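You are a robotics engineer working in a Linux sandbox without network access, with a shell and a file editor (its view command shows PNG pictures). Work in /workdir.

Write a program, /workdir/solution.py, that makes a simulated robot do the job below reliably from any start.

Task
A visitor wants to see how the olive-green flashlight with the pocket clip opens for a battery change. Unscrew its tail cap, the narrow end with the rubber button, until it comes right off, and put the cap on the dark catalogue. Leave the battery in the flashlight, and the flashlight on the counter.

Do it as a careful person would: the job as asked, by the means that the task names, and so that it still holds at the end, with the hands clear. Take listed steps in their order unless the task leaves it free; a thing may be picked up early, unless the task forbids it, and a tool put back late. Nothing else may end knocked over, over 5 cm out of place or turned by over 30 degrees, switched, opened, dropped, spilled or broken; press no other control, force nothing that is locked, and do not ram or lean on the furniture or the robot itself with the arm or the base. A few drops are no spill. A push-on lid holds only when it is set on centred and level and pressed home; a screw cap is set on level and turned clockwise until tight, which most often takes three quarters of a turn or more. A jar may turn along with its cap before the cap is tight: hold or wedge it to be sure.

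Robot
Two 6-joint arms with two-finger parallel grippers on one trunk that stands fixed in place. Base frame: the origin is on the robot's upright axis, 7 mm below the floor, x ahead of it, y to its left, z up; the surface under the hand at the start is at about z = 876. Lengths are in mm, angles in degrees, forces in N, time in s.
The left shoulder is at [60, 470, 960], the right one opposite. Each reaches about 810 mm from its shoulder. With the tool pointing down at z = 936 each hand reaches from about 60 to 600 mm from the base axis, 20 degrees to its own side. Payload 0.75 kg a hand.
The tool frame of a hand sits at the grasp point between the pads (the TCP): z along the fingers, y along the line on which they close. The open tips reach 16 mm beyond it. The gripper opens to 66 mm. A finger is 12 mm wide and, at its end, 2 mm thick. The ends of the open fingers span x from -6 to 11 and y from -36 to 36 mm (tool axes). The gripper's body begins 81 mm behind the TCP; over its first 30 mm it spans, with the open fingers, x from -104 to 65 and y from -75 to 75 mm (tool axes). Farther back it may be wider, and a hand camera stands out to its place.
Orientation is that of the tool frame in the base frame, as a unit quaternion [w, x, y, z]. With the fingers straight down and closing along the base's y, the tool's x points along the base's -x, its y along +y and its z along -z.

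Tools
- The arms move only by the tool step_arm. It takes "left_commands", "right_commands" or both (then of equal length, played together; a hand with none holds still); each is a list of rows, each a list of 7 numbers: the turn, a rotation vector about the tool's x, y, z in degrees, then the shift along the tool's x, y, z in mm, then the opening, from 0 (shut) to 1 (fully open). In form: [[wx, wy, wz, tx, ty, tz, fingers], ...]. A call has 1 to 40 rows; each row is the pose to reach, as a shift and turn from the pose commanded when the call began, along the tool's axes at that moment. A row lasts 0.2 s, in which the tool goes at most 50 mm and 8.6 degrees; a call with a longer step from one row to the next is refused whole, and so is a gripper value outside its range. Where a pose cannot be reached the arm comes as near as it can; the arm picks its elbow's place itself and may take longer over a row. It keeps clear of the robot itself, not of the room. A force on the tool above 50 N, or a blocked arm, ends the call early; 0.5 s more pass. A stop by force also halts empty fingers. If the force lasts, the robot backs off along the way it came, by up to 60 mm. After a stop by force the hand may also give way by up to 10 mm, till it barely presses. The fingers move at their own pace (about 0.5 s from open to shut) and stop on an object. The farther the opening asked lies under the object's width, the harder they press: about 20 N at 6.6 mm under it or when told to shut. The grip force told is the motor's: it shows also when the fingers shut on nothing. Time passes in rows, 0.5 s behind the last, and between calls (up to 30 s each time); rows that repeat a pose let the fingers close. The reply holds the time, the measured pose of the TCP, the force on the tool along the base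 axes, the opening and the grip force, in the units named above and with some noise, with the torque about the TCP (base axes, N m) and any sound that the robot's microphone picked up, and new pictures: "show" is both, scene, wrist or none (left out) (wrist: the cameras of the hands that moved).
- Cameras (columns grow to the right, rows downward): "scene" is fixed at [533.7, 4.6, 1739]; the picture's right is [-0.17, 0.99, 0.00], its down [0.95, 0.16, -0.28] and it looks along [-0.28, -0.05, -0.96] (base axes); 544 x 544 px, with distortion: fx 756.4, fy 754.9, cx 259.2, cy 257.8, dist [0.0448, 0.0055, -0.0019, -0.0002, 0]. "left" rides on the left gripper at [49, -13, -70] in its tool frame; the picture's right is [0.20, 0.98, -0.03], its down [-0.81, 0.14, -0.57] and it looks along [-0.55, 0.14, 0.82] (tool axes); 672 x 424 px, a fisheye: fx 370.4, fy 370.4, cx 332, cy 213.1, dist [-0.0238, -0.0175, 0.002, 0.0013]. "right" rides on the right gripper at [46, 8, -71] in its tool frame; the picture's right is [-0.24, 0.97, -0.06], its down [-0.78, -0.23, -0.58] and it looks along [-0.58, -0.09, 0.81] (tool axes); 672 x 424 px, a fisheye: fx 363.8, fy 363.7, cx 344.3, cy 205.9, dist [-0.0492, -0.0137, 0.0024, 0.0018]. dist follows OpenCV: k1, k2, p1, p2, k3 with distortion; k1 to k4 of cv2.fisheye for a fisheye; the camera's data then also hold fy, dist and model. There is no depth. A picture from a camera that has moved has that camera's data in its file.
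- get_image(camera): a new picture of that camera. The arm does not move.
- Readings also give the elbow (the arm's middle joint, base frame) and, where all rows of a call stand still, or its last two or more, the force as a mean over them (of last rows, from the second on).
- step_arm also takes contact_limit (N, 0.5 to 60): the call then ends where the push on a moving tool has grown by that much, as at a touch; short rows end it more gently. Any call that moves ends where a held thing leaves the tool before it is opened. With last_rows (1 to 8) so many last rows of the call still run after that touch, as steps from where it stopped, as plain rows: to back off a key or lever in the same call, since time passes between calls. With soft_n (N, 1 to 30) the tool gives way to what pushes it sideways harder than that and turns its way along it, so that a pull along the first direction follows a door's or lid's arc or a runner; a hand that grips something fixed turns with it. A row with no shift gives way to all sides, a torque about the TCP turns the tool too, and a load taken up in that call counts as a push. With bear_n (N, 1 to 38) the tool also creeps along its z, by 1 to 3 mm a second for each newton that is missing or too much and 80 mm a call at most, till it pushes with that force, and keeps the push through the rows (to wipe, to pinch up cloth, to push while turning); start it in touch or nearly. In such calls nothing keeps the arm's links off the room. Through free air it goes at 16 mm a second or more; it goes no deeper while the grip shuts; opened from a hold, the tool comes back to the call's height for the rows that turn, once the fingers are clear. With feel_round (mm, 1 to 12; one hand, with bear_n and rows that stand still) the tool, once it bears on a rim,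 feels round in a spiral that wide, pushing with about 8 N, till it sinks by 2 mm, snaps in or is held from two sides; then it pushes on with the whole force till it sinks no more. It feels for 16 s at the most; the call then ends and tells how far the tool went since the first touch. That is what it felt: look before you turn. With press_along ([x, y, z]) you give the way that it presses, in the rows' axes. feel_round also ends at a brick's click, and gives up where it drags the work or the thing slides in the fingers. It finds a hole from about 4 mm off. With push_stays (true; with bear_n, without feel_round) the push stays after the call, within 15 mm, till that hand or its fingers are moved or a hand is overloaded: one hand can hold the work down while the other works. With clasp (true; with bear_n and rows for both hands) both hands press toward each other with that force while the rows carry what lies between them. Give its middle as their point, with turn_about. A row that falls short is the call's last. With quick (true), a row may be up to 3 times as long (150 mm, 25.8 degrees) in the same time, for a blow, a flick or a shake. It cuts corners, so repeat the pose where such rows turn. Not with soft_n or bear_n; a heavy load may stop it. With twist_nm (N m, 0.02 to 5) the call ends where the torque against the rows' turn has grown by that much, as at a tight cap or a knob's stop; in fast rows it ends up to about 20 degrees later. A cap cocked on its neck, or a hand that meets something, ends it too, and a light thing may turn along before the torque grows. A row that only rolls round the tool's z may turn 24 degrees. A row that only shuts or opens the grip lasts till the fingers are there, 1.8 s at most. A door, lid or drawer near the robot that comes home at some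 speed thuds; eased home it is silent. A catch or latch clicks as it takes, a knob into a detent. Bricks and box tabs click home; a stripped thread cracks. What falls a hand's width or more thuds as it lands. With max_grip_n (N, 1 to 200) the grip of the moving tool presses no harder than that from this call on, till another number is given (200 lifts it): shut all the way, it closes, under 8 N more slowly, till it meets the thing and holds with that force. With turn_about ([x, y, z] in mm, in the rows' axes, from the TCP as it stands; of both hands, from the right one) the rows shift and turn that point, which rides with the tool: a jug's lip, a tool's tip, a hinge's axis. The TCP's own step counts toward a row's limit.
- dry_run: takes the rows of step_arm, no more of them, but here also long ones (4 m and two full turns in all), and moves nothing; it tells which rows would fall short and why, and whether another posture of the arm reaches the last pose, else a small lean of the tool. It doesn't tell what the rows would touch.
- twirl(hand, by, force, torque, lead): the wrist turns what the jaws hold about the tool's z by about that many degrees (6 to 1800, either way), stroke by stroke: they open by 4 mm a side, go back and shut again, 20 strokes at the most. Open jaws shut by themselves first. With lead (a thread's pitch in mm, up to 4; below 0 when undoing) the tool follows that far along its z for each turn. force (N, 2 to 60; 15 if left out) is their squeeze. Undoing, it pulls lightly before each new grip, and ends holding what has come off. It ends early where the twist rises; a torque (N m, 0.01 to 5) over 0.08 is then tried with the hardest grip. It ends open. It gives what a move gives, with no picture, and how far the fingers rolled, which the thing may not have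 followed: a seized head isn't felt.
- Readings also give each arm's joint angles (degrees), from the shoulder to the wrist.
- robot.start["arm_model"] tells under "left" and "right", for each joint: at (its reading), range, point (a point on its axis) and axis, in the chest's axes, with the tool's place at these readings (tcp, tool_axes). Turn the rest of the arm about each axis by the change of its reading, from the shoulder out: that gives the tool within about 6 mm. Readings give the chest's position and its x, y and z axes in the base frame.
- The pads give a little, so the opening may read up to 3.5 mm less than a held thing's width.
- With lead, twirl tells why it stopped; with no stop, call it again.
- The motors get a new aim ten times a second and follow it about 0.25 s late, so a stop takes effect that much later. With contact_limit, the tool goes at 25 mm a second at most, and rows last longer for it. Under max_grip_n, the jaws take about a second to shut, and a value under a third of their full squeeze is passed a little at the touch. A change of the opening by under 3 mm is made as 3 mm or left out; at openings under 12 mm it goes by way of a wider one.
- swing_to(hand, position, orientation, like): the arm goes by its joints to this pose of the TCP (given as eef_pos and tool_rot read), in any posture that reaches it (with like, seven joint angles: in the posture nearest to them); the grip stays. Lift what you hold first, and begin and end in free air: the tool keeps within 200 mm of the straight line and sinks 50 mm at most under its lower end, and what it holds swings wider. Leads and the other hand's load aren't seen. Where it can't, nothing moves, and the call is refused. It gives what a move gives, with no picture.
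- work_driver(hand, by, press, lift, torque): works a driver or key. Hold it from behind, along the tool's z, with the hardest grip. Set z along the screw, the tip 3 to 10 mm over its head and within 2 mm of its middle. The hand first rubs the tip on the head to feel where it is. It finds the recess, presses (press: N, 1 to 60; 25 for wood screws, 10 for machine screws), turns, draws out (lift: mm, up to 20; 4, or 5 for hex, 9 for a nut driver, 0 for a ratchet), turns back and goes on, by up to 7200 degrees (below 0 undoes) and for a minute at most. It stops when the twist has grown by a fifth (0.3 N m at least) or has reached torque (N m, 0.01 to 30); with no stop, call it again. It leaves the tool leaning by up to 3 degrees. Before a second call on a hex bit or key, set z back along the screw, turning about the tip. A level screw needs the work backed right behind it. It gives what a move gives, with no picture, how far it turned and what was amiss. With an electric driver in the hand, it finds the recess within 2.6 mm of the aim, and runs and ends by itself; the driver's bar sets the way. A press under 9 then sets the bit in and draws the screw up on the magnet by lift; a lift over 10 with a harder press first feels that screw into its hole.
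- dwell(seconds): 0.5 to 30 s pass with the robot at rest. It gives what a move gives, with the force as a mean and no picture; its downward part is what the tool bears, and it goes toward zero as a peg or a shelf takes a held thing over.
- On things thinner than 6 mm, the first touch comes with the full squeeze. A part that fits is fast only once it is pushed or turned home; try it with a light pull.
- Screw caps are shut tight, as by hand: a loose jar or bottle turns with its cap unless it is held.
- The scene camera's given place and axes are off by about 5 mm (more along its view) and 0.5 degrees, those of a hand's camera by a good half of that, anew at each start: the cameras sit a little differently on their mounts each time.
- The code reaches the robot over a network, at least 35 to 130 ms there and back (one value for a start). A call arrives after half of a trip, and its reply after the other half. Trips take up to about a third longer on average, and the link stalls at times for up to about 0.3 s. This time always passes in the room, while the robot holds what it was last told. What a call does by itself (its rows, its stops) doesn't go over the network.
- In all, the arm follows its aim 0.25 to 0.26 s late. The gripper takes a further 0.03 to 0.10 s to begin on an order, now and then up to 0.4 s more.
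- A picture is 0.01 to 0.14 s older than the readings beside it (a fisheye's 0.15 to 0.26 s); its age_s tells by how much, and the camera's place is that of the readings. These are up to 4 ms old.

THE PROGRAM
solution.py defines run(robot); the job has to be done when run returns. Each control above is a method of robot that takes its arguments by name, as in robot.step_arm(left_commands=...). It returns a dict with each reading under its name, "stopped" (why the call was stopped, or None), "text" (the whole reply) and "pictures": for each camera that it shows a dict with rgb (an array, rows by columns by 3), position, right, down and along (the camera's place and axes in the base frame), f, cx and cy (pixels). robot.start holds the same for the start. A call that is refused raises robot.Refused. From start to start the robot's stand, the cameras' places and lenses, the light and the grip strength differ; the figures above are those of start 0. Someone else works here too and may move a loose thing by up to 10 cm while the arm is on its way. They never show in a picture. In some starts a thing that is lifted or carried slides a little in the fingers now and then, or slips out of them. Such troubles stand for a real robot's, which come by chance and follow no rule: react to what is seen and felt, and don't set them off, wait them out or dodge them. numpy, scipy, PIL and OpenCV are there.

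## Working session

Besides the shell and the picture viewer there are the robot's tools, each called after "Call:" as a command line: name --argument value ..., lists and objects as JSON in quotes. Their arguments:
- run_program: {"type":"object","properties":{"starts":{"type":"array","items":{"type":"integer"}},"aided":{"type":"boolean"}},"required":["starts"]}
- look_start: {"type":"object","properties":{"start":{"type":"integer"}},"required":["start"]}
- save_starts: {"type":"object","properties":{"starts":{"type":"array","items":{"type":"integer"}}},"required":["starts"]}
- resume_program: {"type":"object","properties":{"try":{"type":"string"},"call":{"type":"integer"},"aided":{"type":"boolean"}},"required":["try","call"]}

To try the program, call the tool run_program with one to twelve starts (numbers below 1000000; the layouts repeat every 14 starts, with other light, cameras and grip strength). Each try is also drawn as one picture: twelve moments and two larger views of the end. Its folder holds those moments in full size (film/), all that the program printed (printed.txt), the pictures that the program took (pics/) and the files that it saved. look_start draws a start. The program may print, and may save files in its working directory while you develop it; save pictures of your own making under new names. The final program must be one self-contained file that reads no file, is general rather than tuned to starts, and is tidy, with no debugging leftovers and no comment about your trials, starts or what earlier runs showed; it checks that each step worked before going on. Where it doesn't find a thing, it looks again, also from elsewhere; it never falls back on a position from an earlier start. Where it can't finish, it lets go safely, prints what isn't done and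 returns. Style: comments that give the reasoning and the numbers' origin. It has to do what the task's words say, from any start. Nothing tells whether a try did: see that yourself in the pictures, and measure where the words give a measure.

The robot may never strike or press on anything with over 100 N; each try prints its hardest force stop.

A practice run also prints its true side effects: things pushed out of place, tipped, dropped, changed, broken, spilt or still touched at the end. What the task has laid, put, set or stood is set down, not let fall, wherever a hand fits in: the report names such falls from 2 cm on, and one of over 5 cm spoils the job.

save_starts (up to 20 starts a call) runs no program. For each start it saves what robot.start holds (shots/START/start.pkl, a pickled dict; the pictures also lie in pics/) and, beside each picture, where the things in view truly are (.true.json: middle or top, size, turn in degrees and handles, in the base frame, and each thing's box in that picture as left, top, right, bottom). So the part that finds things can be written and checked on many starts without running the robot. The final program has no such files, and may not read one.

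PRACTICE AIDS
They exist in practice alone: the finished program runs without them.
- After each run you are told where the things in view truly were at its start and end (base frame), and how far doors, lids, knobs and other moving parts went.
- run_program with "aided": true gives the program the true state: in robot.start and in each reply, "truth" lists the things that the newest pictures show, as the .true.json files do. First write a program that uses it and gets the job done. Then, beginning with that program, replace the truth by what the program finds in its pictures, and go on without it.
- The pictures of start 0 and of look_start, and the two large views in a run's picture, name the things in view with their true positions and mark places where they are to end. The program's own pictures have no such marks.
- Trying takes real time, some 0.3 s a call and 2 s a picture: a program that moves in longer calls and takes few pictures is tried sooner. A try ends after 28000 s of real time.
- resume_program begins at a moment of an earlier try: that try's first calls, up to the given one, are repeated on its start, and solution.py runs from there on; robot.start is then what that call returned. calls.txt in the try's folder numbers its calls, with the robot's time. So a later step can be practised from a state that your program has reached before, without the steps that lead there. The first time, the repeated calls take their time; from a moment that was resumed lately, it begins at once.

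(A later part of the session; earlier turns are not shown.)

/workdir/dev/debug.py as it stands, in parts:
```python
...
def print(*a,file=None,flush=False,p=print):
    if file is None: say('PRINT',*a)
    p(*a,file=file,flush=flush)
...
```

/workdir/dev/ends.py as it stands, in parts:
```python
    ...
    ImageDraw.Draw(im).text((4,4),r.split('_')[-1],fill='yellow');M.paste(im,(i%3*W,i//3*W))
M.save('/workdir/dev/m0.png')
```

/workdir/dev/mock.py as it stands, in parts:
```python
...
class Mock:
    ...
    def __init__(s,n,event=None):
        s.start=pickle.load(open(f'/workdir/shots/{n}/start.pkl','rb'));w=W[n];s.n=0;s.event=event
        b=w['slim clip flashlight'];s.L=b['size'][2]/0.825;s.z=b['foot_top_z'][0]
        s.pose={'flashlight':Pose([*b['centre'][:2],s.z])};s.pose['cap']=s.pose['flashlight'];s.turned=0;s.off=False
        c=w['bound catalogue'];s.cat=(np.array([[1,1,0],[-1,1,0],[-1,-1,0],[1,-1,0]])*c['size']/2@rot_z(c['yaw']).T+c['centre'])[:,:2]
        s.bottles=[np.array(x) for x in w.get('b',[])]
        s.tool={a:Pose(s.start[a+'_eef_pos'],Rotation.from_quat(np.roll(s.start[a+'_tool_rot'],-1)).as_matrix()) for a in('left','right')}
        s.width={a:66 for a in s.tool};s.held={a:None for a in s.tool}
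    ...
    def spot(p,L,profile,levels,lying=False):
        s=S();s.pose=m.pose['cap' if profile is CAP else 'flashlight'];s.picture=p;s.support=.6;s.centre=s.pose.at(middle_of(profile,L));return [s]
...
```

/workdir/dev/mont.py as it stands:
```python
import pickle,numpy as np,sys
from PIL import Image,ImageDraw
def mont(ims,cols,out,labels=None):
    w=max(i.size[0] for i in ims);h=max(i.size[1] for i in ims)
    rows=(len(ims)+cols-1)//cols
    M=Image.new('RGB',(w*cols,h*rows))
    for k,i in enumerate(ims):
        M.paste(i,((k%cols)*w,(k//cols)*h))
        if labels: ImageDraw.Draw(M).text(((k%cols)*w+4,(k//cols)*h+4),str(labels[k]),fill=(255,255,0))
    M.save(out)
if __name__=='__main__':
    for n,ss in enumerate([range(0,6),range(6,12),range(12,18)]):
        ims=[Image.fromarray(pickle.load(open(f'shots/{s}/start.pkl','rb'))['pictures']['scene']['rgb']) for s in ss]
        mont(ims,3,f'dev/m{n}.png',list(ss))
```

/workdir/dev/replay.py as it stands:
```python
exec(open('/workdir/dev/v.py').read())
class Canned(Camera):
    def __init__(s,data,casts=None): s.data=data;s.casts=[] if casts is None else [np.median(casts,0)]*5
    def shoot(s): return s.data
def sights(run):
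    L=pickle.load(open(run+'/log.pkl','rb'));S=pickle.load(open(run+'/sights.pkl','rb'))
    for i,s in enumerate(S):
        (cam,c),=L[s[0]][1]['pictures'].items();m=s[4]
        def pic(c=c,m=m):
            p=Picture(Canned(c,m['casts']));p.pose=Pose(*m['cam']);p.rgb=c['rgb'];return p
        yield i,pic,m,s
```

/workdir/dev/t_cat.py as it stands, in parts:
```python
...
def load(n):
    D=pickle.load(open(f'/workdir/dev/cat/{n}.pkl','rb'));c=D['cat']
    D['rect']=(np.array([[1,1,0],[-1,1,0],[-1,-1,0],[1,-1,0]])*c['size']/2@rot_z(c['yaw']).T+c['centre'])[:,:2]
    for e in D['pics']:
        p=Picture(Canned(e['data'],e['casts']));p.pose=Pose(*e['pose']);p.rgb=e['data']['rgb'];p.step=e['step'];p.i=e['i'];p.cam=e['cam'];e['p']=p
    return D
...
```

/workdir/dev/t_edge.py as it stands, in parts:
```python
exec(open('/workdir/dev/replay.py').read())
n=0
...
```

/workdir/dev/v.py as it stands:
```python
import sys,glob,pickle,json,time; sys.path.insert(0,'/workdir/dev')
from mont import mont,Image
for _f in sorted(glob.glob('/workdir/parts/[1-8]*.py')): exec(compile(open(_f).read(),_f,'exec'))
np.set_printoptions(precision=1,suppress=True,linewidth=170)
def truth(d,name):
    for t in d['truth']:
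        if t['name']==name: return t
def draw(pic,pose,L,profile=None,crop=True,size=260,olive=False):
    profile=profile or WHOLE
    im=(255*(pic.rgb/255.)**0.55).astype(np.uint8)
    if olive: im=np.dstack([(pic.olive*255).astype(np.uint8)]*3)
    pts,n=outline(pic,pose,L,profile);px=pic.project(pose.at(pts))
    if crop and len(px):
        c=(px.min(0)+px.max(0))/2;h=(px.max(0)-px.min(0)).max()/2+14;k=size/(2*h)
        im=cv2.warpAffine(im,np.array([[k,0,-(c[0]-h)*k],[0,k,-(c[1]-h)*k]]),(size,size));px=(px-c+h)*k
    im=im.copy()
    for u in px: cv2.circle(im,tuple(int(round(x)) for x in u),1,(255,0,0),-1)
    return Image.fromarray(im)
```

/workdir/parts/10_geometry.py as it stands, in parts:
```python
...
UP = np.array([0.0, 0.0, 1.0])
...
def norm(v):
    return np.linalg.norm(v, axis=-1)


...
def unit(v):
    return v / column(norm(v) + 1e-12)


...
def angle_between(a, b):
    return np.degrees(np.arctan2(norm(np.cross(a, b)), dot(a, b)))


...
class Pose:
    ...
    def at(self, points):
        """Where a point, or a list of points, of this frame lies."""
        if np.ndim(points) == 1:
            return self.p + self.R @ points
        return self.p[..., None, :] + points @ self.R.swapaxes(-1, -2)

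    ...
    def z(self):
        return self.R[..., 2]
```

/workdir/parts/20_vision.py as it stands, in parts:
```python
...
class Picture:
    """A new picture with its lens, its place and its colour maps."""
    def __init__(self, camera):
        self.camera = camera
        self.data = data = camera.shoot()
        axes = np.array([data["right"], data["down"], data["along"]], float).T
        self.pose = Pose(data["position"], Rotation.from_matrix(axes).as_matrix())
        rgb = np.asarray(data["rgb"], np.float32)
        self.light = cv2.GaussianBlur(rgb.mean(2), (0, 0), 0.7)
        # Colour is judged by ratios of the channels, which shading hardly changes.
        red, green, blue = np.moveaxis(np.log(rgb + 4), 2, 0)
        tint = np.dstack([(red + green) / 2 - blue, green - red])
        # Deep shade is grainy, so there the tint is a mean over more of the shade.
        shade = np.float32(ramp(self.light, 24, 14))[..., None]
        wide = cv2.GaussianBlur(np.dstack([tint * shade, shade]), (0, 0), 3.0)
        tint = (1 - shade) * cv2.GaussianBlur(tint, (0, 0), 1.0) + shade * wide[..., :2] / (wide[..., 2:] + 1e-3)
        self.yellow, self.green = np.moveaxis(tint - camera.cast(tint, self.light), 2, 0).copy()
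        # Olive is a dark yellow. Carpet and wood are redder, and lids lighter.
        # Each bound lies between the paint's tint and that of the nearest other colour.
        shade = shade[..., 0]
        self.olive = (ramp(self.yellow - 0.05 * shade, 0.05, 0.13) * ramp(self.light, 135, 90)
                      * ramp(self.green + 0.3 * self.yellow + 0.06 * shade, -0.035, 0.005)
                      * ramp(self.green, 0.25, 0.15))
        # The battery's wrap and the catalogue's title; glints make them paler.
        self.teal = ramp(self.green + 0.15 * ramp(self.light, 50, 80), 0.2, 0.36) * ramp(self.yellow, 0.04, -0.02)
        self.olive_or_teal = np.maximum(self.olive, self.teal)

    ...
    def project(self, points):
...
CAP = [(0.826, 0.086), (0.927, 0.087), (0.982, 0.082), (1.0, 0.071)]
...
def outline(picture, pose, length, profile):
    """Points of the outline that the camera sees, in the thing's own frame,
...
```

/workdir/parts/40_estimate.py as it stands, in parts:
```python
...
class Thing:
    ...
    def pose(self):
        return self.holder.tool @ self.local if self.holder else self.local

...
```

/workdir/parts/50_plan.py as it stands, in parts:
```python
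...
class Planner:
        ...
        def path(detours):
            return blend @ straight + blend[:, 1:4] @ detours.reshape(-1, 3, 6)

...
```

Call:
run_program --starts '[18,16,37,40,34,32]' --aided true

```text
start 18: the program ran to its end; ended at 591 s after 327 calls; force stops 0; side effects: finch/cap tipped; picture: runs/031_start18/film.png
truly, at the start (base frame, mm): slim clip flashlight middle [421.0, 761.0, 1055.0], turned 60.0 degrees
truly, at the end (base frame, mm): slim clip flashlight middle [420.0, 760.0, 1055.0], turned 85.0 degrees; lid middle [271.0, 856.0, 1218.0], turned -69.0 degrees; battery middle [420.0, 759.0, 1096.0], turned 91.0 degrees; finch flashlight pocket clip middle [434.0, 759.0, 1086.0], turned to -0.0 degrees (shut 0.0, open 6.0); water bottle middle [271.0, 856.0, 1108.0], turned -69.0 degrees; bound catalogue middle [535.0, 606.0, 998.0], turned -43.0 degrees
truly, parts that move: finch flashlight tail switch slides from 0 (shut) to 3 (open) mm: -0 at the start, -0 to -0 on the way, -0 at the end; finch flashlight pocket clip turns from 0 (shut) to 6 (open) degrees: -0 at the start, -0 to -0 on the way, -0 at the end; wren flashlight tail switch slides from 0 (shut) to 3 (open) mm: -0 at the start, -0 to -0 on the way, -0 at the end; flashlights drawer slides from 0 (shut) to 407 (open) mm: 0 at the start, 0 to 0 on the way, 0 at the end; stoat flashlight tail switch slides from 0 (shut) to 3 (open) mm: -0 at the start, -0 to -0 on the way, -0 at the end; vole flashlight tail switch slides from 0 (shut) to 3 (open) mm: -0 at the start, -0 to -0 on the way, -0 at the end
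Mishap: the left hand has lost what it held.
Mishap: the cap is not where it was.
Mishap: the cap is not where it was.
Mishap: the cap is not where it was.
Done.

start 16: the program ran to its end; ended at 882 s after 386 calls; force stops 0; side effects: finch/cap tipped; finch/cap on the floor; finch/cap was dropped, not set down; picture: runs/031_start16/film.png
truly, at the start (base frame, mm): slim clip flashlight middle [118.0, 836.0, 1024.0], turned 82.0 degrees; lid middle [-37.0, 815.0, 1182.0], turned 130.0 degrees; finch flashlight tail switch middle [118.0, 836.0, 1112.0], slid to -0.0 (shut 0.0, open 3.0); tail cap middle [118.0, 836.0, 1097.0], turned 82.0 degrees; water bottle middle [-37.0, 815.0, 1075.0], turned 130.0 degrees; finch flashlight pocket clip middle [132.0, 834.0, 1054.0], turned to -0.0 degrees (shut 0.0, open 6.0); bound catalogue middle [286.0, 776.0, 969.0], turned -6.0 degrees; spec card middle [140.0, 1088.0, 1002.0], turned -4.0 degrees; spec card middle [-40.0, 1107.0, 1002.0], turned -5.0 degrees; slim fluted flashlight middle [139.0, 1156.0, 1063.0], turned -4.0 degrees
truly, at the end (base frame, mm): slim clip flashlight middle [119.0, 833.0, 1024.0], turned 19.0 degrees
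truly, parts that move: finch flashlight tail switch slides from 0 (shut) to 3 (open) mm: -0 at the start, -0 to -0 on the way, -0 at the end; finch flashlight pocket clip turns from 0 (shut) to 6 (open) degrees: -0 at the start, -0 to -0 on the way, -0 at the end; stoat flashlight tail switch slides from 0 (shut) to 3 (open) mm: -0 at the start, -0 to -0 on the way, -0 at the end; wren flashlight tail switch slides from 0 (shut) to 3 (open) mm: -0 at the start, -0 to -0 on the way, -0 at the end; flashlights drawer slides from 0 (shut) to 396 (open) mm: 0 at the start, 0 to 0 on the way, 0 at the end
Mishap: the left hand has lost what it held.
Mishap: the flashlight is not where it was.
Mishap: no clear way for the right arm.
Mishap: the left arm stopped (stopped in row 8 (left hand): the held thing left the tool; the commanded pose is now the measured one).
Mishap: the cap is nowhere to be seen.
Mishap: the cap is nowhere to be seen.
Mishap: the cap is nowhere to be seen.
Mishap: the cap is nowhere to be seen.
Mishap: the cap is nowhere to be seen.
Mishap: the cap is nowhere to be seen.
Mishap: the cap is nowhere to be seen.
Not done: the cap does not stand on the catalogue.

start 37: the program ran to its end; ended at 387 s after 198 calls; force stops 0; side effects: finch/cap tipped; finch/cap is still touched; finch/cap was dropped, not set down; picture: runs/031_start37/film.png
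truly, at the start (base frame, mm): slim clip flashlight middle [542.0, -502.0, 1056.0], turned -11.0 degrees; finch flashlight tail switch middle [542.0, -502.0, 1145.0], slid to -0.0 (shut 0.0, open 3.0); tail cap middle [542.0, -502.0, 1130.0], turned -11.0 degrees; finch flashlight pocket clip middle [539.0, -516.0, 1086.0], turned to -0.0 degrees (shut 0.0, open 6.0); tumbler middle [622.0, -395.0, 1043.0], turned -133.0 degrees
truly, at the end (base frame, mm): slim clip flashlight middle [542.0, -501.0, 1056.0], turned -4.0 degrees; tail cap middle [521.0, -611.0, 1140.0], turned 61.0 degrees; finch flashlight tail switch middle [516.0, -600.0, 1150.0], slid to -0.0 (shut 0.0, open 3.0); finch flashlight pocket clip middle [541.0, -515.0, 1086.0], turned to -0.0 degrees (shut 0.0, open 6.0); battery middle [541.0, -500.0, 1096.0], turned 6.0 degrees; bound catalogue middle [480.0, -672.0, 1000.0], turned -96.0 degrees; water bottle middle [717.0, -507.0, 1107.0], turned 118.0 degrees; lid middle [717.0, -507.0, 1217.0], turned 118.0 degrees; tumbler middle [622.0, -395.0, 1043.0], turned -133.0 degrees; spec card middle [798.0, -526.0, 1034.0], turned -94.0 degrees; spec card middle [794.0, -714.0, 1034.0], turned -93.0 degrees; slim fluted flashlight middle [867.0, -524.0, 1095.0], turned -94.0 degrees; slim finned flashlight middle [869.0, -720.0, 1112.0], turned -93.0 degrees; tail cap middle [893.0, -526.0, 1161.0], turned -94.0 degrees; wren flashlight tail switch middle [898.0, -527.0, 1175.0], slid to -0.0 (shut 0.0, open 3.0); tail cap middle [900.0, -722.0, 1194.0], turned -93.0 degrees
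truly, parts that move: finch flashlight tail switch slides from 0 (shut) to 3 (open) mm: -0 at the start, -0 to -0 on the way, -0 at the end; finch flashlight pocket clip turns from 0 (shut) to 6 (open) degrees: -0 at the start, -0 to -0 on the way, -0 at the end; wren flashlight tail switch slides from 0 (shut) to 3 (open) mm: -0 at the start, -0 to -0 on the way, -0 at the end; vole flashlight tail switch slides from 0 (shut) to 3 (open) mm: -0 at the start, -0 to -0 on the way, -0 at the end; stoat flashlight tail switch slides from 0 (shut) to 3 (open) mm: -0 at the start, -0 to -0 on the way, -0 at the end
Mishap: the right hand has lost what it held.
Mishap: the right arm stopped (stopped in row 21 (right hand): the arm was blocked (forearm on something outside); the commanded pose is now the measured one).
Mishap: no clear way for the right arm.
Mishap: no clear way for the right arm.
Mishap: no clear way for the right arm.
Mishap: no clear way for the right arm.
Mishap: no clear way for the right arm.
Mishap: no clear way for the right arm.
Mishap: no clear way for the right arm.
Mishap: no clear way for the right arm.
Mishap: no clear way for the right arm.
Not done: the cap does not stand on the catalogue; a hand found no safe place to let go.

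start 40: the program ran to its end; ended at 561 s after 313 calls; force stops 0; side effects: finch/cap tipped; picture: runs/031_start40/film.png
truly, at the start (base frame, mm): slim clip flashlight middle [547.0, -66.0, 953.0], turned -23.0 degrees; finch flashlight tail switch middle [547.0, -66.0, 1034.0], slid to -0.0 (shut 0.0, open 2.0); tail cap middle [547.0, -66.0, 1021.0], turned -23.0 degrees; bound catalogue middle [481.0, -227.0, 902.0], turned -96.0 degrees; lid middle [508.0, -493.0, 1099.0], turned -63.0 degrees; lid middle [685.0, -68.0, 1099.0], turned 80.0 degrees; water bottle middle [508.0, -493.0, 1000.0], turned -63.0 degrees; water bottle middle [685.0, -68.0, 1000.0], turned 80.0 degrees
truly, at the end (base frame, mm): slim clip flashlight middle [545.0, -67.0, 953.0], turned -27.0 degrees; lid middle [508.0, -493.0, 1099.0], turned -63.0 degrees
truly, parts that move: finch flashlight tail switch slides from 0 (shut) to 2 (open) mm: -0 at the start, -0 to -0 on the way, -0 at the end; finch flashlight pocket clip turns from 0 (shut) to 6 (open) degrees: -0 at the start, -0 to -0 on the way, -0 at the end; wren flashlight tail switch slides from 0 (shut) to 2 (open) mm: -0 at the start, -0 to -0 on the way, -0 at the end; vole flashlight tail switch slides from 0 (shut) to 2 (open) mm: -0 at the start, -0 to -0 on the way, -0 at the end; tester contact arm turns from 0 (shut) to 100 (open) degrees: -0 at the start, -0 to -0 on the way, -0 at the end
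Mishap: the right hand has lost what it held.
Mishap: the right arm stopped (stopped in row 7 (right hand): the held thing left the tool; the commanded pose is now the measured one).
Mishap: the right hand has lost what it held.
Done.

start 34: the program ran to its end; ended at 365 s after 197 calls; force stops 0; side effects: none; picture: runs/031_start34/film.png
truly, at the start (base frame, mm): slim clip flashlight middle [530.0, 505.0, 1056.0], turned -16.0 degrees; order card middle [356.0, -550.0, 996.0], turned -86.0 degrees; rubber stamp middle [493.0, -614.0, 1037.0], turned -90.0 degrees; bound catalogue middle [495.0, 321.0, 1000.0], turned -90.0 degrees; finch flashlight tail switch middle [530.0, 505.0, 1146.0], slid to -0.0 (shut 0.0, open 3.0); tail cap middle [530.0, 505.0, 1131.0], turned -16.0 degrees; pen middle [334.0, -762.0, 1001.0], turned -65.0 degrees; finch flashlight pocket clip middle [527.0, 491.0, 1087.0], turned to -0.0 degrees (shut 0.0, open 6.0); ink pad middle [444.0, -752.0, 1003.0], turned -90.0 degrees; ink pad lid middle [519.0, -752.0, 1006.0], turned to 180.0 degrees (shut 0.0, open 180.0); battery middle [647.0, -598.0, 1036.0], turned 180.0 degrees; battery middle [647.0, -651.0, 1036.0], turned 180.0 degrees; lumen meter zero key middle [711.0, -499.0, 1063.0], slid to -0.0 (shut 0.0, open 2.0); lumen meter power key middle [711.0, -368.0, 1063.0], slid to -0.0 (shut 0.0, open 2.0); battery middle [647.0, -704.0, 1036.0], turned 180.0 degrees; mug middle [372.0, 682.0, 1046.0], turned -127.0 degrees
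truly, at the end (base frame, mm): slim clip flashlight middle [525.0, 506.0, 1056.0], turned -34.0 degrees; battery middle [524.0, 506.0, 1097.0], turned -31.0 degrees; finch flashlight pocket clip middle [517.0, 494.0, 1087.0], turned to -0.0 degrees (shut 0.0, open 6.0); finch flashlight tail switch middle [475.0, 311.0, 1032.0], slid to -0.0 (shut 0.0, open 3.0); tail cap middle [475.0, 311.0, 1017.0], turned -28.0 degrees; bound catalogue middle [495.0, 321.0, 1000.0], turned -90.0 degrees; lid middle [531.0, 712.0, 1218.0], turned -116.0 degrees; order card middle [356.0, -550.0, 996.0], turned -86.0 degrees
truly, parts that move: finch flashlight tail switch slides from 0 (shut) to 3 (open) mm: -0 at the start, -0 to -0 on the way, -0 at the end; finch flashlight pocket clip turns from 0 (shut) to 6 (open) degrees: -0 at the start, -0 to -0 on the way, -0 at the end; ink pad lid turns from 0 (shut) to 180 (open) degrees: 180 at the start, 180 to 180 on the way, 180 at the end; lumen meter zero key slides from 0 (shut) to 2 (open) mm: -0 at the start, -0 to -0 on the way, -0 at the end; lumen meter power key slides from 0 (shut) to 2 (open) mm: -0 at the start, -0 to -0 on the way, -0 at the end; wren flashlight tail switch slides from 0 (shut) to 3 (open) mm: -0 at the start, -0 to -0 on the way, -0 at the end
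Mishap: the left hand has lost what it held.
Done.

start 32: the program ran to its end; ended at 323 s after 170 calls; force stops 0; side effects: none; picture: runs/031_start32/film.png
truly, at the start (base frame, mm): slim clip flashlight middle [421.0, 761.0, 1055.0], turned 60.0 degrees; finch flashlight tail switch middle [421.0, 761.0, 1146.0], slid to -0.0 (shut 0.0, open 3.0); tail cap middle [421.0, 761.0, 1131.0], turned 60.0 degrees; bound catalogue middle [537.0, 605.0, 998.0], turned -43.0 degrees; finch flashlight pocket clip middle [433.0, 753.0, 1086.0], turned to -0.0 degrees (shut 0.0, open 6.0)
truly, at the end (base frame, mm): slim clip flashlight middle [420.0, 762.0, 1055.0], turned 58.0 degrees; lid middle [271.0, 856.0, 1218.0], turned -69.0 degrees; battery middle [420.0, 761.0, 1096.0], turned 63.0 degrees; finch flashlight pocket clip middle [432.0, 755.0, 1086.0], turned to -0.0 degrees (shut 0.0, open 6.0); finch flashlight tail switch middle [534.0, 599.0, 1031.0], slid to -0.0 (shut 0.0, open 3.0); tail cap middle [534.0, 599.0, 1016.0], turned 68.0 degrees
truly, parts that move: finch flashlight tail switch slides from 0 (shut) to 3 (open) mm: -0 at the start, -0 to -0 on the way, -0 at the end; finch flashlight pocket clip turns from 0 (shut) to 6 (open) degrees: -0 at the start, -0 to -0 on the way, -0 at the end; wren flashlight tail switch slides from 0 (shut) to 3 (open) mm: -0 at the start, -0 to -0 on the way, -0 at the end; flashlights drawer slides from 0 (shut) to 407 (open) mm: 0 at the start, 0 to 0 on the way, 0 at the end
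Done.
```

```bash
cd /workdir && cp dev/good3.py solution.py; f(){ sed -n "/ $2/,\$p" runs/031_start$1/dbg.txt | grep -vE 'creep|trace|settle|fingers . (66|44)|cost [0-9]{4}|SEARCH' | sed 's/^\[\([0-9]*\) [0-9]*s\] */\1 /' | cut -c1-125 | head -$3; echo; }; f 18 FETCH_CAP 75; f 37 FETCH_CAP 32
```

```text
158 FETCH_CAP
158 landing l [541 593 1024] cost 1.2 lean 0
159 go r [353 -363 1400] q [20 -15 50 0 90 0]
160 go l [505 579 1147] q [-16 14 56 5 97 -5]
161 see#30 l cap ok3 0.73/0.56 inn [-13 6 2 -43 2] L 147.4 tilt 89 err [14 5 -11] 0
161 notice cap True [563 587 1005] [1 0.2 0]
163 go l [554 585 1071] q [-14 30 44 2 101 -3]
164 see#31 l cap ok0 0.66/0.57 inn [0 2 1 -2 4] L 148.0 tilt 90 err [14 8 -10] 0
167 see#32 l cap NO0 0.34/0.43 inn [-3 0 1 1 -1] L 148.0 tilt 90 err [14 8 -10] 0
169 see#33 l cap NO0 0.17/0.43 inn [-3 -3 3 1 -4] L 148.0 tilt 90 err [14 8 -10] 0
171 see#34 l cap ok0 0.62/0.56 inn [0 0 -2 0 3] L 148.0 tilt 91 err [13 7 -11] 0
175 see#35 l cap ok0 0.50/0.60 inn [0 -1 3 0 0] L 147.7 tilt 90 err [14 7 -10] 0
182 fingers l 0 -> 25.2 F [23.2 5.3 6]
184 see#36 l cap ok2 0.53/0.57 inn [-5 1 7 -1 0] L 147.2 tilt 91 err [13 5 -8] 2
184 LAY_CAP
185 go l [501 599 1146] q [-4 19 53 -29 102 8]
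186 see#37 l cap ok0 0.50/0.53 inn [-1 -1 1 0 0] L 147.2 tilt 84 err [14 5 -5] 26
186 landing l [557 621 1023] cost 1.2 lean 6
187 go l [557 622 1063] q [-16 33 41 -3 101 44]
188 see#38 l cap ok0 0.52/0.61 inn [0 -1 1 0 0] L 147.1 tilt 89 err [11 5 -7] 3
188 cover_round True 49 [555 620.7 1004.8]
188 SET_DOWN
207 see#39 l cap ok0 0.55/0.46 inn [-2 1 -1 -3 0] L 147.1 tilt 88 err [12 4 -8] 0
207 CHECK
208 go l [389 695 1206] q [-32 0 64 -5 96 54]
209 see#40 l fla ok0 0.88/0.87 inn [1 -1 3 0 0] L 147.2 tilt 1 err [8 6 0] 0
209 notice flashlight True [428 766 1064] [0 0 1]
210 go l [487 576 1153] q [-13 5 67 -3 88 47]
211 see#41 l cap ok2 0.72/0.46 inn [2 -1 3 7 1] L 147.2 tilt 88 err [11 3 -7] 0
211 notice cap True [551 620 1009] [0.5 0.9 0]
212 go l [500 575 1153] q [-11 14 54 -6 100 32]
213 FETCH_CAP
213 landing l [611 642 1019] cost 40.8 lean 66
214 go l [501 573 1150] q [-10 14 56 -7 98 34]
215 see#42 l cap ok0 0.62/0.39 inn [0 1 1 1 0] L 147.2 tilt 88 err [11 3 -7] 0
215 notice cap True [551 620 1009] [0.5 0.9 0]
217 go l [542 631 1082] q [-22 33 37 9 106 40]
218 see#43 l cap NO0 0.41/0.32 inn [-1 -1 -1 0 1] L 147.2 tilt 88 err [11 3 -7] 0
218 PRINT Mishap: the cap is not where it was.
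218 RECOVER
224 CHECK
225 go l [412 694 1205] q [-27 12 47 -11 109 54]
226 see#44 l fla ok0 0.80/0.91 inn [1 1 -4 0 1] L 147.2 tilt 1 err [7 6 -1] 0
226 notice flashlight True [427 765 1063] [0 0 1]
227 go l [510 561 1146] q [-7 16 54 -10 99 53]
228 see#45 l cap ok0 0.42/0.37 inn [1 -1 0 0 0] L 147.2 tilt 88 err [11 3 -6] 0
228 notice cap True [551 620 1010] [0.5 0.9 0]
228 FETCH_CAP
228 landing l [539 587 1024] cost 1.2 lean 0
229 go l [507 559 1159] q [-7 15 52 -11 101 50]
230 see#46 l cap ok0 0.49/0.34 inn [-1 2 0 0 0] L 147.3 tilt 88 err [11 3 -6] 0
230 notice cap True [551 620 1010] [0.5 0.9 0]
232 go l [543 629 1084] q [-22 33 37 9 107 41]
233 see#47 l cap ok0 0.46/0.36 inn [-2 1 -2 0 0] L 147.4 tilt 88 err [9 3 -6] 0
236 see#48 l cap NO0 0.27/0.44 inn [-1 0 -1 0 0] L 147.4 tilt 88 err [9 3 -6] 0
238 see#49 l cap NO0 0.25/0.46 inn [1 -1 1 1 -2] L 147.4 tilt 88 err [9 3 -6] 0
240 see#50 l cap NO0 0.42/0.34 inn [0 0 0 0 0] L 147.4 tilt 88 err [9 3 -6] 0
240 PRINT Mishap: the cap is not where it was.
240 RECOVER
246 CHECK
247 go l [396 697 1210] q [-32 6 54 -5 104 56]
248 see#51 l fla ok0 0.86/0.89 inn [0 -1 1 0 0] L 147.4 tilt 0 err [5 4 -1] 0
248 notice flashlight True [425 764 1063] [0 0 1]
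249 go l [516 560 1154] q [-6 22 43 -12 107 48]
250 see#52 l cap NO0 0.44/0.31 inn [1 -1 1 0 0] L 147.4 tilt 88 err [9 3 -6] 0
250 notice cap True [550 618 1006] [0.9 -0.5 0]
251 go l [522 556 1140] q [-5 23 43 -13 107 49]
253 go l [423 524 1260] q [-8 2 49 -1 110 58]
254 FETCH_CAP
254 landing l [513 574 1024] cost 1.2 lean 0
255 go l [502 556 1142] q [-7 10 64 -10 91 62]
256 see#53 l cap ok0 0.55/0.59 inn [-1 2 -1 2 0] L 147.4 tilt 90 err [9 1 -10] 0
256 notice cap True [549 618 1006] [0.9 -0.5 0]
258 go l [552 608 1085] q [-12 37 31 -10 111 -44]
259 see#54 l cap ok0 0.39/0.45 inn [4 3 -2 -1 -1] L 147.4 tilt 90 err [12 4 -12] 0

144 FETCH_CAP
144 landing r [456 -677 1023] cost 1.3 lean 0
145 go r [437 -664 1152] q [-26 6 66 -2 94 -3]
146 see#30 r cap ok0 0.53/0.57 inn [-1 1 0 1 -1] L 147.8 tilt 93 err [0 -6 -8] 0
146 notice cap True [494 -697 1010] [-0.6 -0.8 -0.1]
148 go r [488 -707 1081] q [-32 29 44 8 105 98]
149 see#31 r cap ok0 0.47/0.43 inn [-6 2 4 1 -1] L 147.3 tilt 93 err [-6 -3 -4] 0
152 see#32 r cap NO0 0.23/0.40 inn [1 0 0 0 -1] L 147.3 tilt 93 err [-6 -3 -4] 0
154 see#33 r cap ok0 0.44/0.45 inn [0 -1 -2 0 -1] L 147.3 tilt 92 err [-6 -3 -4] 0
156 see#34 r cap ok0 0.49/0.49 inn [-1 0 1 0 0] L 147.2 tilt 92 err [-6 -3 -3] 0
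160 fingers r 0 -> 25.2 F [-16.6 10.9 -0.5]
162 see#35 r cap ok0 0.49/0.62 inn [-1 0 3 0 0] L 146.9 tilt 92 err [-7 -3 -2] 0
162 LAY_CAP
163 go r [504 -604 1147] q [-14 3 75 -6 73 79]
164 see#36 r cap ok0 0.44/0.43 inn [0 1 1 0 0] L 146.8 tilt 75 err [-4 -4 0] 33
164 landing r [546 -724 1020] cost 25.6 lean 62
165 go r [545 -725 1055] q [-22 7 102 -59 20 61]
166 see#37 r cap NO0 0.41/0.27 inn [-1 0 0 0 0] L 146.8 tilt 24 err [-2 -4 3] 68
166 cover_round False 47 [544.9 -725.7 1004.7]
167 go r [465 -619 1152] q [-18 -14 99 -5 48 88]
168 see#38 r cap ok0 0.45/0.46 inn [0 0 0 0 0] L 146.8 tilt 80 err [-4 -4 0] 48
168 landing r [546 -697 1020] cost 27.9 lean 62
169 go r [546 -697 1061] q [-17 5 104 -64 24 67]
170 see#39 r cap ok3 0.72/0.54 inn [7 -5 7 -2 47] L 146.8 tilt 69 err [4 -9 9] 68
170 cover_round False 49 [544.9 -698.6 1004.7]
170 SET_DOWN
171 !! step_arm stopped in row 21 (right hand): the arm was blocked (forearm on something outside); the commanded pose is now
172 PRINT Mishap: the right arm stopped (stopped in row 21 (right hand): the arm was blocked (forearm on something outside); 
172 RECOVER
174 fingers r 0 -> 24.8 F [-0.7 0.2 6]
174 LAY_CAP
175 go r [499 -598 1139] q [-3 -5 95 -39 55 143]
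```

```bash
cd /workdir && cat > dev/t_flip.py <<'EOF'
exec(open('/workdir/dev/replay.py').read())
sys.path.insert(0,'/workdir/dev')
from mont import *
ims=[];lab=[];bad=tot=0
for run in sys.argv[1:]:
    L=pickle.load(open(run+'/log.pkl','rb'));S=pickle.load(open(run+'/sights.pkl','rb'));Lf=S[12][4]['length']
    casts={}
    for s in S: casts[list(L[s[0]][1]['pictures'])[0]]=s[4]['casts']
    z0=[t for l in L for t in l[1]['truth'] if t['name']=='slim clip flashlight'][0]['foot_top_z'][0]
    for k,(tag,d,_) in enumerate(L):
        (cam,c),=d['pictures'].items()
        T=[t for t in d['truth'] if t['name']=='tail cap' and z0-5<t['foot_top_z'][0]<z0+14]
        if cam not in casts or not T: continue
        t=T[0];far=norm(np.subtract(c['position'],t['centre']))
        if not 180<far<420: continue
        p=Picture(Canned(c,casts[cam]))
        sw=[x['centre'] for x in d['truth'] if x['name']=='finch flashlight tail switch'];ax=unit(np.subtract(sw[0],t['centre'])) if sw else UP if t['tilt']<10 else None
        f=[s for ly in(False,True) for s in spot(p,Lf,CAP,z0+4+np.linspace(-8,8,5),ly) if norm(s.centre-t['centre'])<40]
        b=max(f,key=lambda s:s.quality) if f else None;tot+=1
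        if not b or (ax is not None and angle_between(b.pose.z,ax)>30) or abs(angle_between(b.pose.z,UP)-t['tilt'])>30:
            bad+=1
            print(run[5:],k,round(far),'tilt',t['tilt'],[f'{angle_between(s.pose.z,UP):.0f}: {s.support:.2f}/{s.cover:.2f}' for s in f],flush=True)
            m=p.project(np.array(t['centre'])) if not b else p.project(b.centre);h=45;z=200/(2*h);A=np.array([[z,0,-(m[0]-h)*z],[0,z,-(m[1]-h)*z]])
            im=cv2.warpAffine((255*(c['rgb']/255.)**0.55).astype(np.uint8),A,(200,200))
            for s in f[:2]:
                for u in (p.project(s.pose.at(outline(p,s.pose,Lf,CAP)[0]))-m+h)*z: cv2.circle(im,tuple(int(round(x)) for x in u),0,(255,0,0) if s.pose.z[2]>.7 else (0,255,255),-1)
            ims+=[Image.fromarray(im),Image.fromarray(cv2.warpAffine(np.uint8(p.olive*255),A,(200,200))).convert('RGB')];lab+=[f'{run[-2:]} {k}','']
print(bad,'of',tot)
if ims: mont(ims[:36],6,'/workdir/dev/m0.png',lab)
EOF
OMP_NUM_THREADS=1 python3 dev/t_flip.py runs/031_start{37,40,18} runs/030* runs/02[45]*
```

```text
031_start37 36 261 tilt 0 []
031_start37 37 281 tilt 0 ['90: 0.41/0.48', '92: 0.65/0.57']
031_start37 38 329 tilt 0 ['91: 0.69/0.76', '90: 0.66/0.75']
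031_start37 39 219 tilt 0 ['93: 0.50/0.71', '91: 0.48/0.69']
031_start37 40 224 tilt 0 ['89: 0.41/0.61', '93: 0.34/0.62']
031_start40 32 399 tilt 83 []
031_start40 33 367 tilt 83 []
031_start40 35 348 tilt 83 []
031_start40 36 237 tilt 83 ['90: 0.49/0.46']
031_start40 37 260 tilt 83 ['89: 0.54/0.47', '90: 0.50/0.44', '93: 0.51/0.52', '87: 0.42/0.44']
031_start40 38 312 tilt 83 []
031_start40 39 261 tilt 83 ['84: 0.72/0.57', '92: 0.84/0.42']
031_start40 51 240 tilt 91 ['93: 0.80/0.82', '87: 0.78/0.82']
031_start40 69 308 tilt 0 ['91: 0.56/0.66', '93: 0.59/0.67']
031_start40 70 231 tilt 0 ['87: 0.77/0.33', '92: 0.61/0.44']
031_start40 71 216 tilt 0 ['89: 0.85/0.45', '90: 0.71/0.50']
031_start18 36 267 tilt 0 []
031_start18 37 288 tilt 0 []
031_start18 38 354 tilt 0 []
031_start18 39 231 tilt 0 ['94: 0.49/0.68', '88: 0.44/0.67']
031_start18 41 230 tilt 0 ['93: 0.76/0.52', '87: 0.76/0.46']
031_start18 51 301 tilt 0 []
031_start18 52 248 tilt 0 ['89: 0.47/0.55', '92: 0.48/0.54']
031_start18 53 246 tilt 0 ['91: 0.52/0.44', '90: 0.45/0.47']
031_start18 54 243 tilt 0 ['89: 0.44/0.54', '91: 0.50/0.52']
031_start18 56 286 tilt 0 []
031_start18 57 239 tilt 0 ['91: 0.51/0.51', '90: 0.45/0.52']
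031_start18 58 252 tilt 0 ['91: 0.55/0.49', '91: 0.44/0.50']
031_start18 63 300 tilt 0 []
031_start18 64 244 tilt 0 ['91: 0.51/0.46', '90: 0.38/0.46']
031_start18 65 233 tilt 0 ['91: 0.40/0.52', '90: 0.46/0.53']
031_start18 66 380 tilt 0 ['90: 0.54/0.63', '92: 0.58/0.60']
031_start18 67 238 tilt 0 ['92: 0.54/0.59', '92: 0.52/0.59']
031_start18 72 297 tilt 0 []
031_start18 73 234 tilt 0 ['92: 0.43/0.63', '92: 0.45/0.66']
031_start18 74 245 tilt 0 ['94: 0.53/0.58', '91: 0.47/0.60']
030_start16 19 338 tilt 92 []
030_start16 23 198 tilt 92 []
030_start16 24 185 tilt 92 []
030_start18 36 278 tilt 91 ['89: 0.93/0.43']
030_start18 37 298 tilt 91 []
030_start29 33 306 tilt 0 []
030_start29 34 271 tilt 0 []
030_start29 35 252 tilt 0 []
030_start29 36 250 tilt 0 []
030_start29 39 233 tilt 0 []
030_start29 40 247 tilt 0 ['92: 0.44/0.57', '93: 0.49/0.61']
030_start31 35 406 tilt 0 []
030_start31 36 234 tilt 0 []
030_start31 37 380 tilt 0 []
030_start31 38 245 tilt 0 []
030_start31 39 280 tilt 0 []
030_start31 40 317 tilt 0 []
030_start31 41 232 tilt 0 ['87: 0.44/0.63', '91: 0.32/0.62']
030_start32 41 311 tilt 0 []
030_start32 42 329 tilt 0 []
030_start32 43 368 tilt 0 []
030_start32 44 239 tilt 0 ['94: 0.63/0.62', '87: 0.45/0.62']
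030_start35 33 279 tilt 0 []
030_start35 34 245 tilt 0 []
030_start35 35 233 tilt 0 []
030_start35 36 223 tilt 0 []
030_start35 38 186 tilt 0 []
030_start35 39 257 tilt 0 []
030_start35 40 242 tilt 0 ['92: 0.64/0.47']
030_start38 35 235 tilt 0 []
030_start38 36 211 tilt 0 []
030_start38 37 245 tilt 0 ['89: 0.69/0.82', '89: 0.73/0.82']
030_start38 38 196 tilt 0 []
030_start38 41 231 tilt 0 []
030_start38 42 246 tilt 0 ['88: 0.62/0.42', '92: 0.67/0.36']
024_start1 31 259 tilt 0 []
024_start1 32 236 tilt 0 []
024_start1 33 262 tilt 0 []
024_start1 34 226 tilt 0 []
024_start1 37 226 tilt 0 ['89: 0.53/0.40', '92: 0.58/0.37']
024_start1 38 258 tilt 0 ['92: 0.58/0.69', '90: 0.52/0.71']
024_start10 31 240 tilt 0 []
024_start10 32 210 tilt 0 []
024_start10 33 228 tilt 0 []
024_start10 34 187 tilt 0 []
024_start10 35 183 tilt 0 []
024_start10 36 192 tilt 0 []
024_start10 37 216 tilt 0 []
024_start10 38 247 tilt 0 ['87: 0.84/0.58', '91: 0.77/0.47']
024_start2 38 260 tilt 0 ['91: 0.37/0.49']
024_start2 39 280 tilt 0 []
024_start2 40 257 tilt 0 ['87: 0.66/0.47', '93: 0.76/0.46']
024_start2 41 246 tilt 0 []
024_start3 33 415 tilt 0 []
024_start3 34 388 tilt 0 []
024_start3 35 266 tilt 0 []
024_start3 36 366 tilt 0 []
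024_start3 37 241 tilt 0 []
024_start3 38 287 tilt 0 ['90: 0.59/0.56', '89: 0.60/0.57']
024_start3 39 339 tilt 0 ['90: 0.71/0.72', '91: 0.72/0.72']
024_start3 40 248 tilt 0 ['91: 0.39/0.56', '91: 0.35/0.57']
024_start5 42 265 tilt 0 ['93: 0.56/0.72', '88: 0.47/0.71']
024_start5 43 285 tilt 0 ['91: 0.43/0.59', '87: 0.35/0.70']
024_start5 44 288 tilt 0 ['88: 0.83/0.38', '92: 0.80/0.48']
024_start5 45 233 tilt 0 ['91: 0.58/0.60', '94: 0.41/0.63']
025_start1000 31 385 tilt 0 []
025_start1000 32 358 tilt 0 []
025_start1000 33 415 tilt 0 ['91: 0.80/0.91', '89: 0.80/0.88']
025_start1000 34 345 tilt 0 []
025_start1000 35 237 tilt 0 []
025_start1000 36 257 tilt 0 []
025_start1000 37 294 tilt 0 ['92: 0.53/0.64', '92: 0.53/0.62']
025_start1000 38 242 tilt 0 ['92: 0.48/0.55', '89: 0.42/0.55']
025_start1001 31 312 tilt 0 []
025_start1001 32 281 tilt 0 []
025_start1001 33 228 tilt 0 []
025_start1001 34 259 tilt 0 []
025_start1001 36 186 tilt 0 []
025_start1001 37 266 tilt 0 []
025_start1001 38 243 tilt 0 ['92: 0.52/0.36']
025_start1002 37 283 tilt 0 ['91: 0.61/0.69', '87: 0.59/0.75']
025_start1002 38 308 tilt 0 ['90: 0.57/0.65', '92: 0.68/0.65']
025_start1002 39 322 tilt 0 []
025_start1002 40 240 tilt 0 ['92: 0.64/0.33']
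025_start1003 35 234 tilt 0 ['90: 0.47/0.75', '93: 0.48/0.76']
025_start1003 36 255 tilt 0 ['94: 0.46/0.68', '87: 0.49/0.68']
025_start1003 37 303 tilt 0 ['92: 0.46/0.70', '92: 0.52/0.74']
025_start1003 38 238 tilt 0 ['86: 0.78/0.33', '92: 0.68/0.49']
025_start1004 34 254 tilt 0 []
025_start1004 35 223 tilt 0 []
025_start1004 36 248 tilt 0 ['87: 0.87/0.85', '94: 0.83/0.86']
025_start1004 37 203 tilt 0 []
025_start1004 38 199 tilt 0 []
025_start1004 39 205 tilt 0 []
025_start1004 40 248 tilt 0 []
025_start1004 41 240 tilt 0 ['90: 0.46/0.51', '91: 0.58/0.42']
025_start1005 34 260 tilt 0 []
025_start1005 35 231 tilt 0 []
025_start1005 36 224 tilt 0 []
025_start1005 37 212 tilt 0 []
025_start1005 40 216 tilt 0 ['89: 0.46/0.36']
025_start1005 41 244 tilt 0 ['89: 0.53/0.49', '92: 0.67/0.38']
025_start1006 33 359 tilt 0 []
025_start1006 34 323 tilt 0 []
025_start1006 35 302 tilt 0 ['91: 0.72/0.77', '91: 0.74/0.78']
025_start1006 36 302 tilt 0 ['90: 0.78/0.41', '90: 0.57/0.43']
025_start1006 37 188 tilt 0 []
025_start1006 38 217 tilt 0 []
025_start1006 39 275 tilt 0 []
025_start1006 40 234 tilt 0 []
025_start1007 31 345 tilt 0 []
025_start1007 32 309 tilt 0 []
025_start1007 33 284 tilt 0 ['86: 0.84/0.86', '96: 0.83/0.87']
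025_start1007 34 290 tilt 0 []
025_start1007 35 203 tilt 0 ['93: 0.40/0.65', '89: 0.45/0.67']
025_start1007 36 231 tilt 0 ['91: 0.64/0.66', '89: 0.53/0.64']
025_start1007 37 279 tilt 0 []
025_start1007 38 244 tilt 0 ['91: 0.51/0.30']
025_start1008 34 283 tilt 0 []
025_start1008 35 247 tilt 0 []
025_start1008 36 275 tilt 0 ['91: 0.64/0.67', '89: 0.41/0.43']
025_start1008 37 221 tilt 0 []
025_start1008 38 193 tilt 0 []
025_start1008 39 212 tilt 0 []
025_start1008 40 241 tilt 0 []
025_start1008 41 236 tilt 0 ['95: 0.53/0.61', '87: 0.48/0.61']
025_start1009 31 248 tilt 0 []
025_start1009 32 222 tilt 0 []
025_start1009 33 246 tilt 0 []
025_start1009 34 210 tilt 0 []
025_start1009 37 240 tilt 0 []
025_start1009 38 247 tilt 0 ['92: 0.62/0.42', '88: 0.79/0.31']
025_start1011 35 417 tilt 0 []
025_start1011 36 181 tilt 0 []
025_start1011 37 388 tilt 0 []
025_start1011 38 291 tilt 0 []
025_start1011 39 321 tilt 0 []
025_start1011 40 406 tilt 0 ['92: 0.70/0.73', '92: 0.73/0.73']
025_start1011 41 246 tilt 0 ['90: 0.44/0.61', '88: 0.46/0.62']
025_start1012 36 223 tilt 0 []
025_start1012 37 263 tilt 0 []
025_start1012 38 319 tilt 0 []
025_start1012 39 243 tilt 0 []
179 of 193
```

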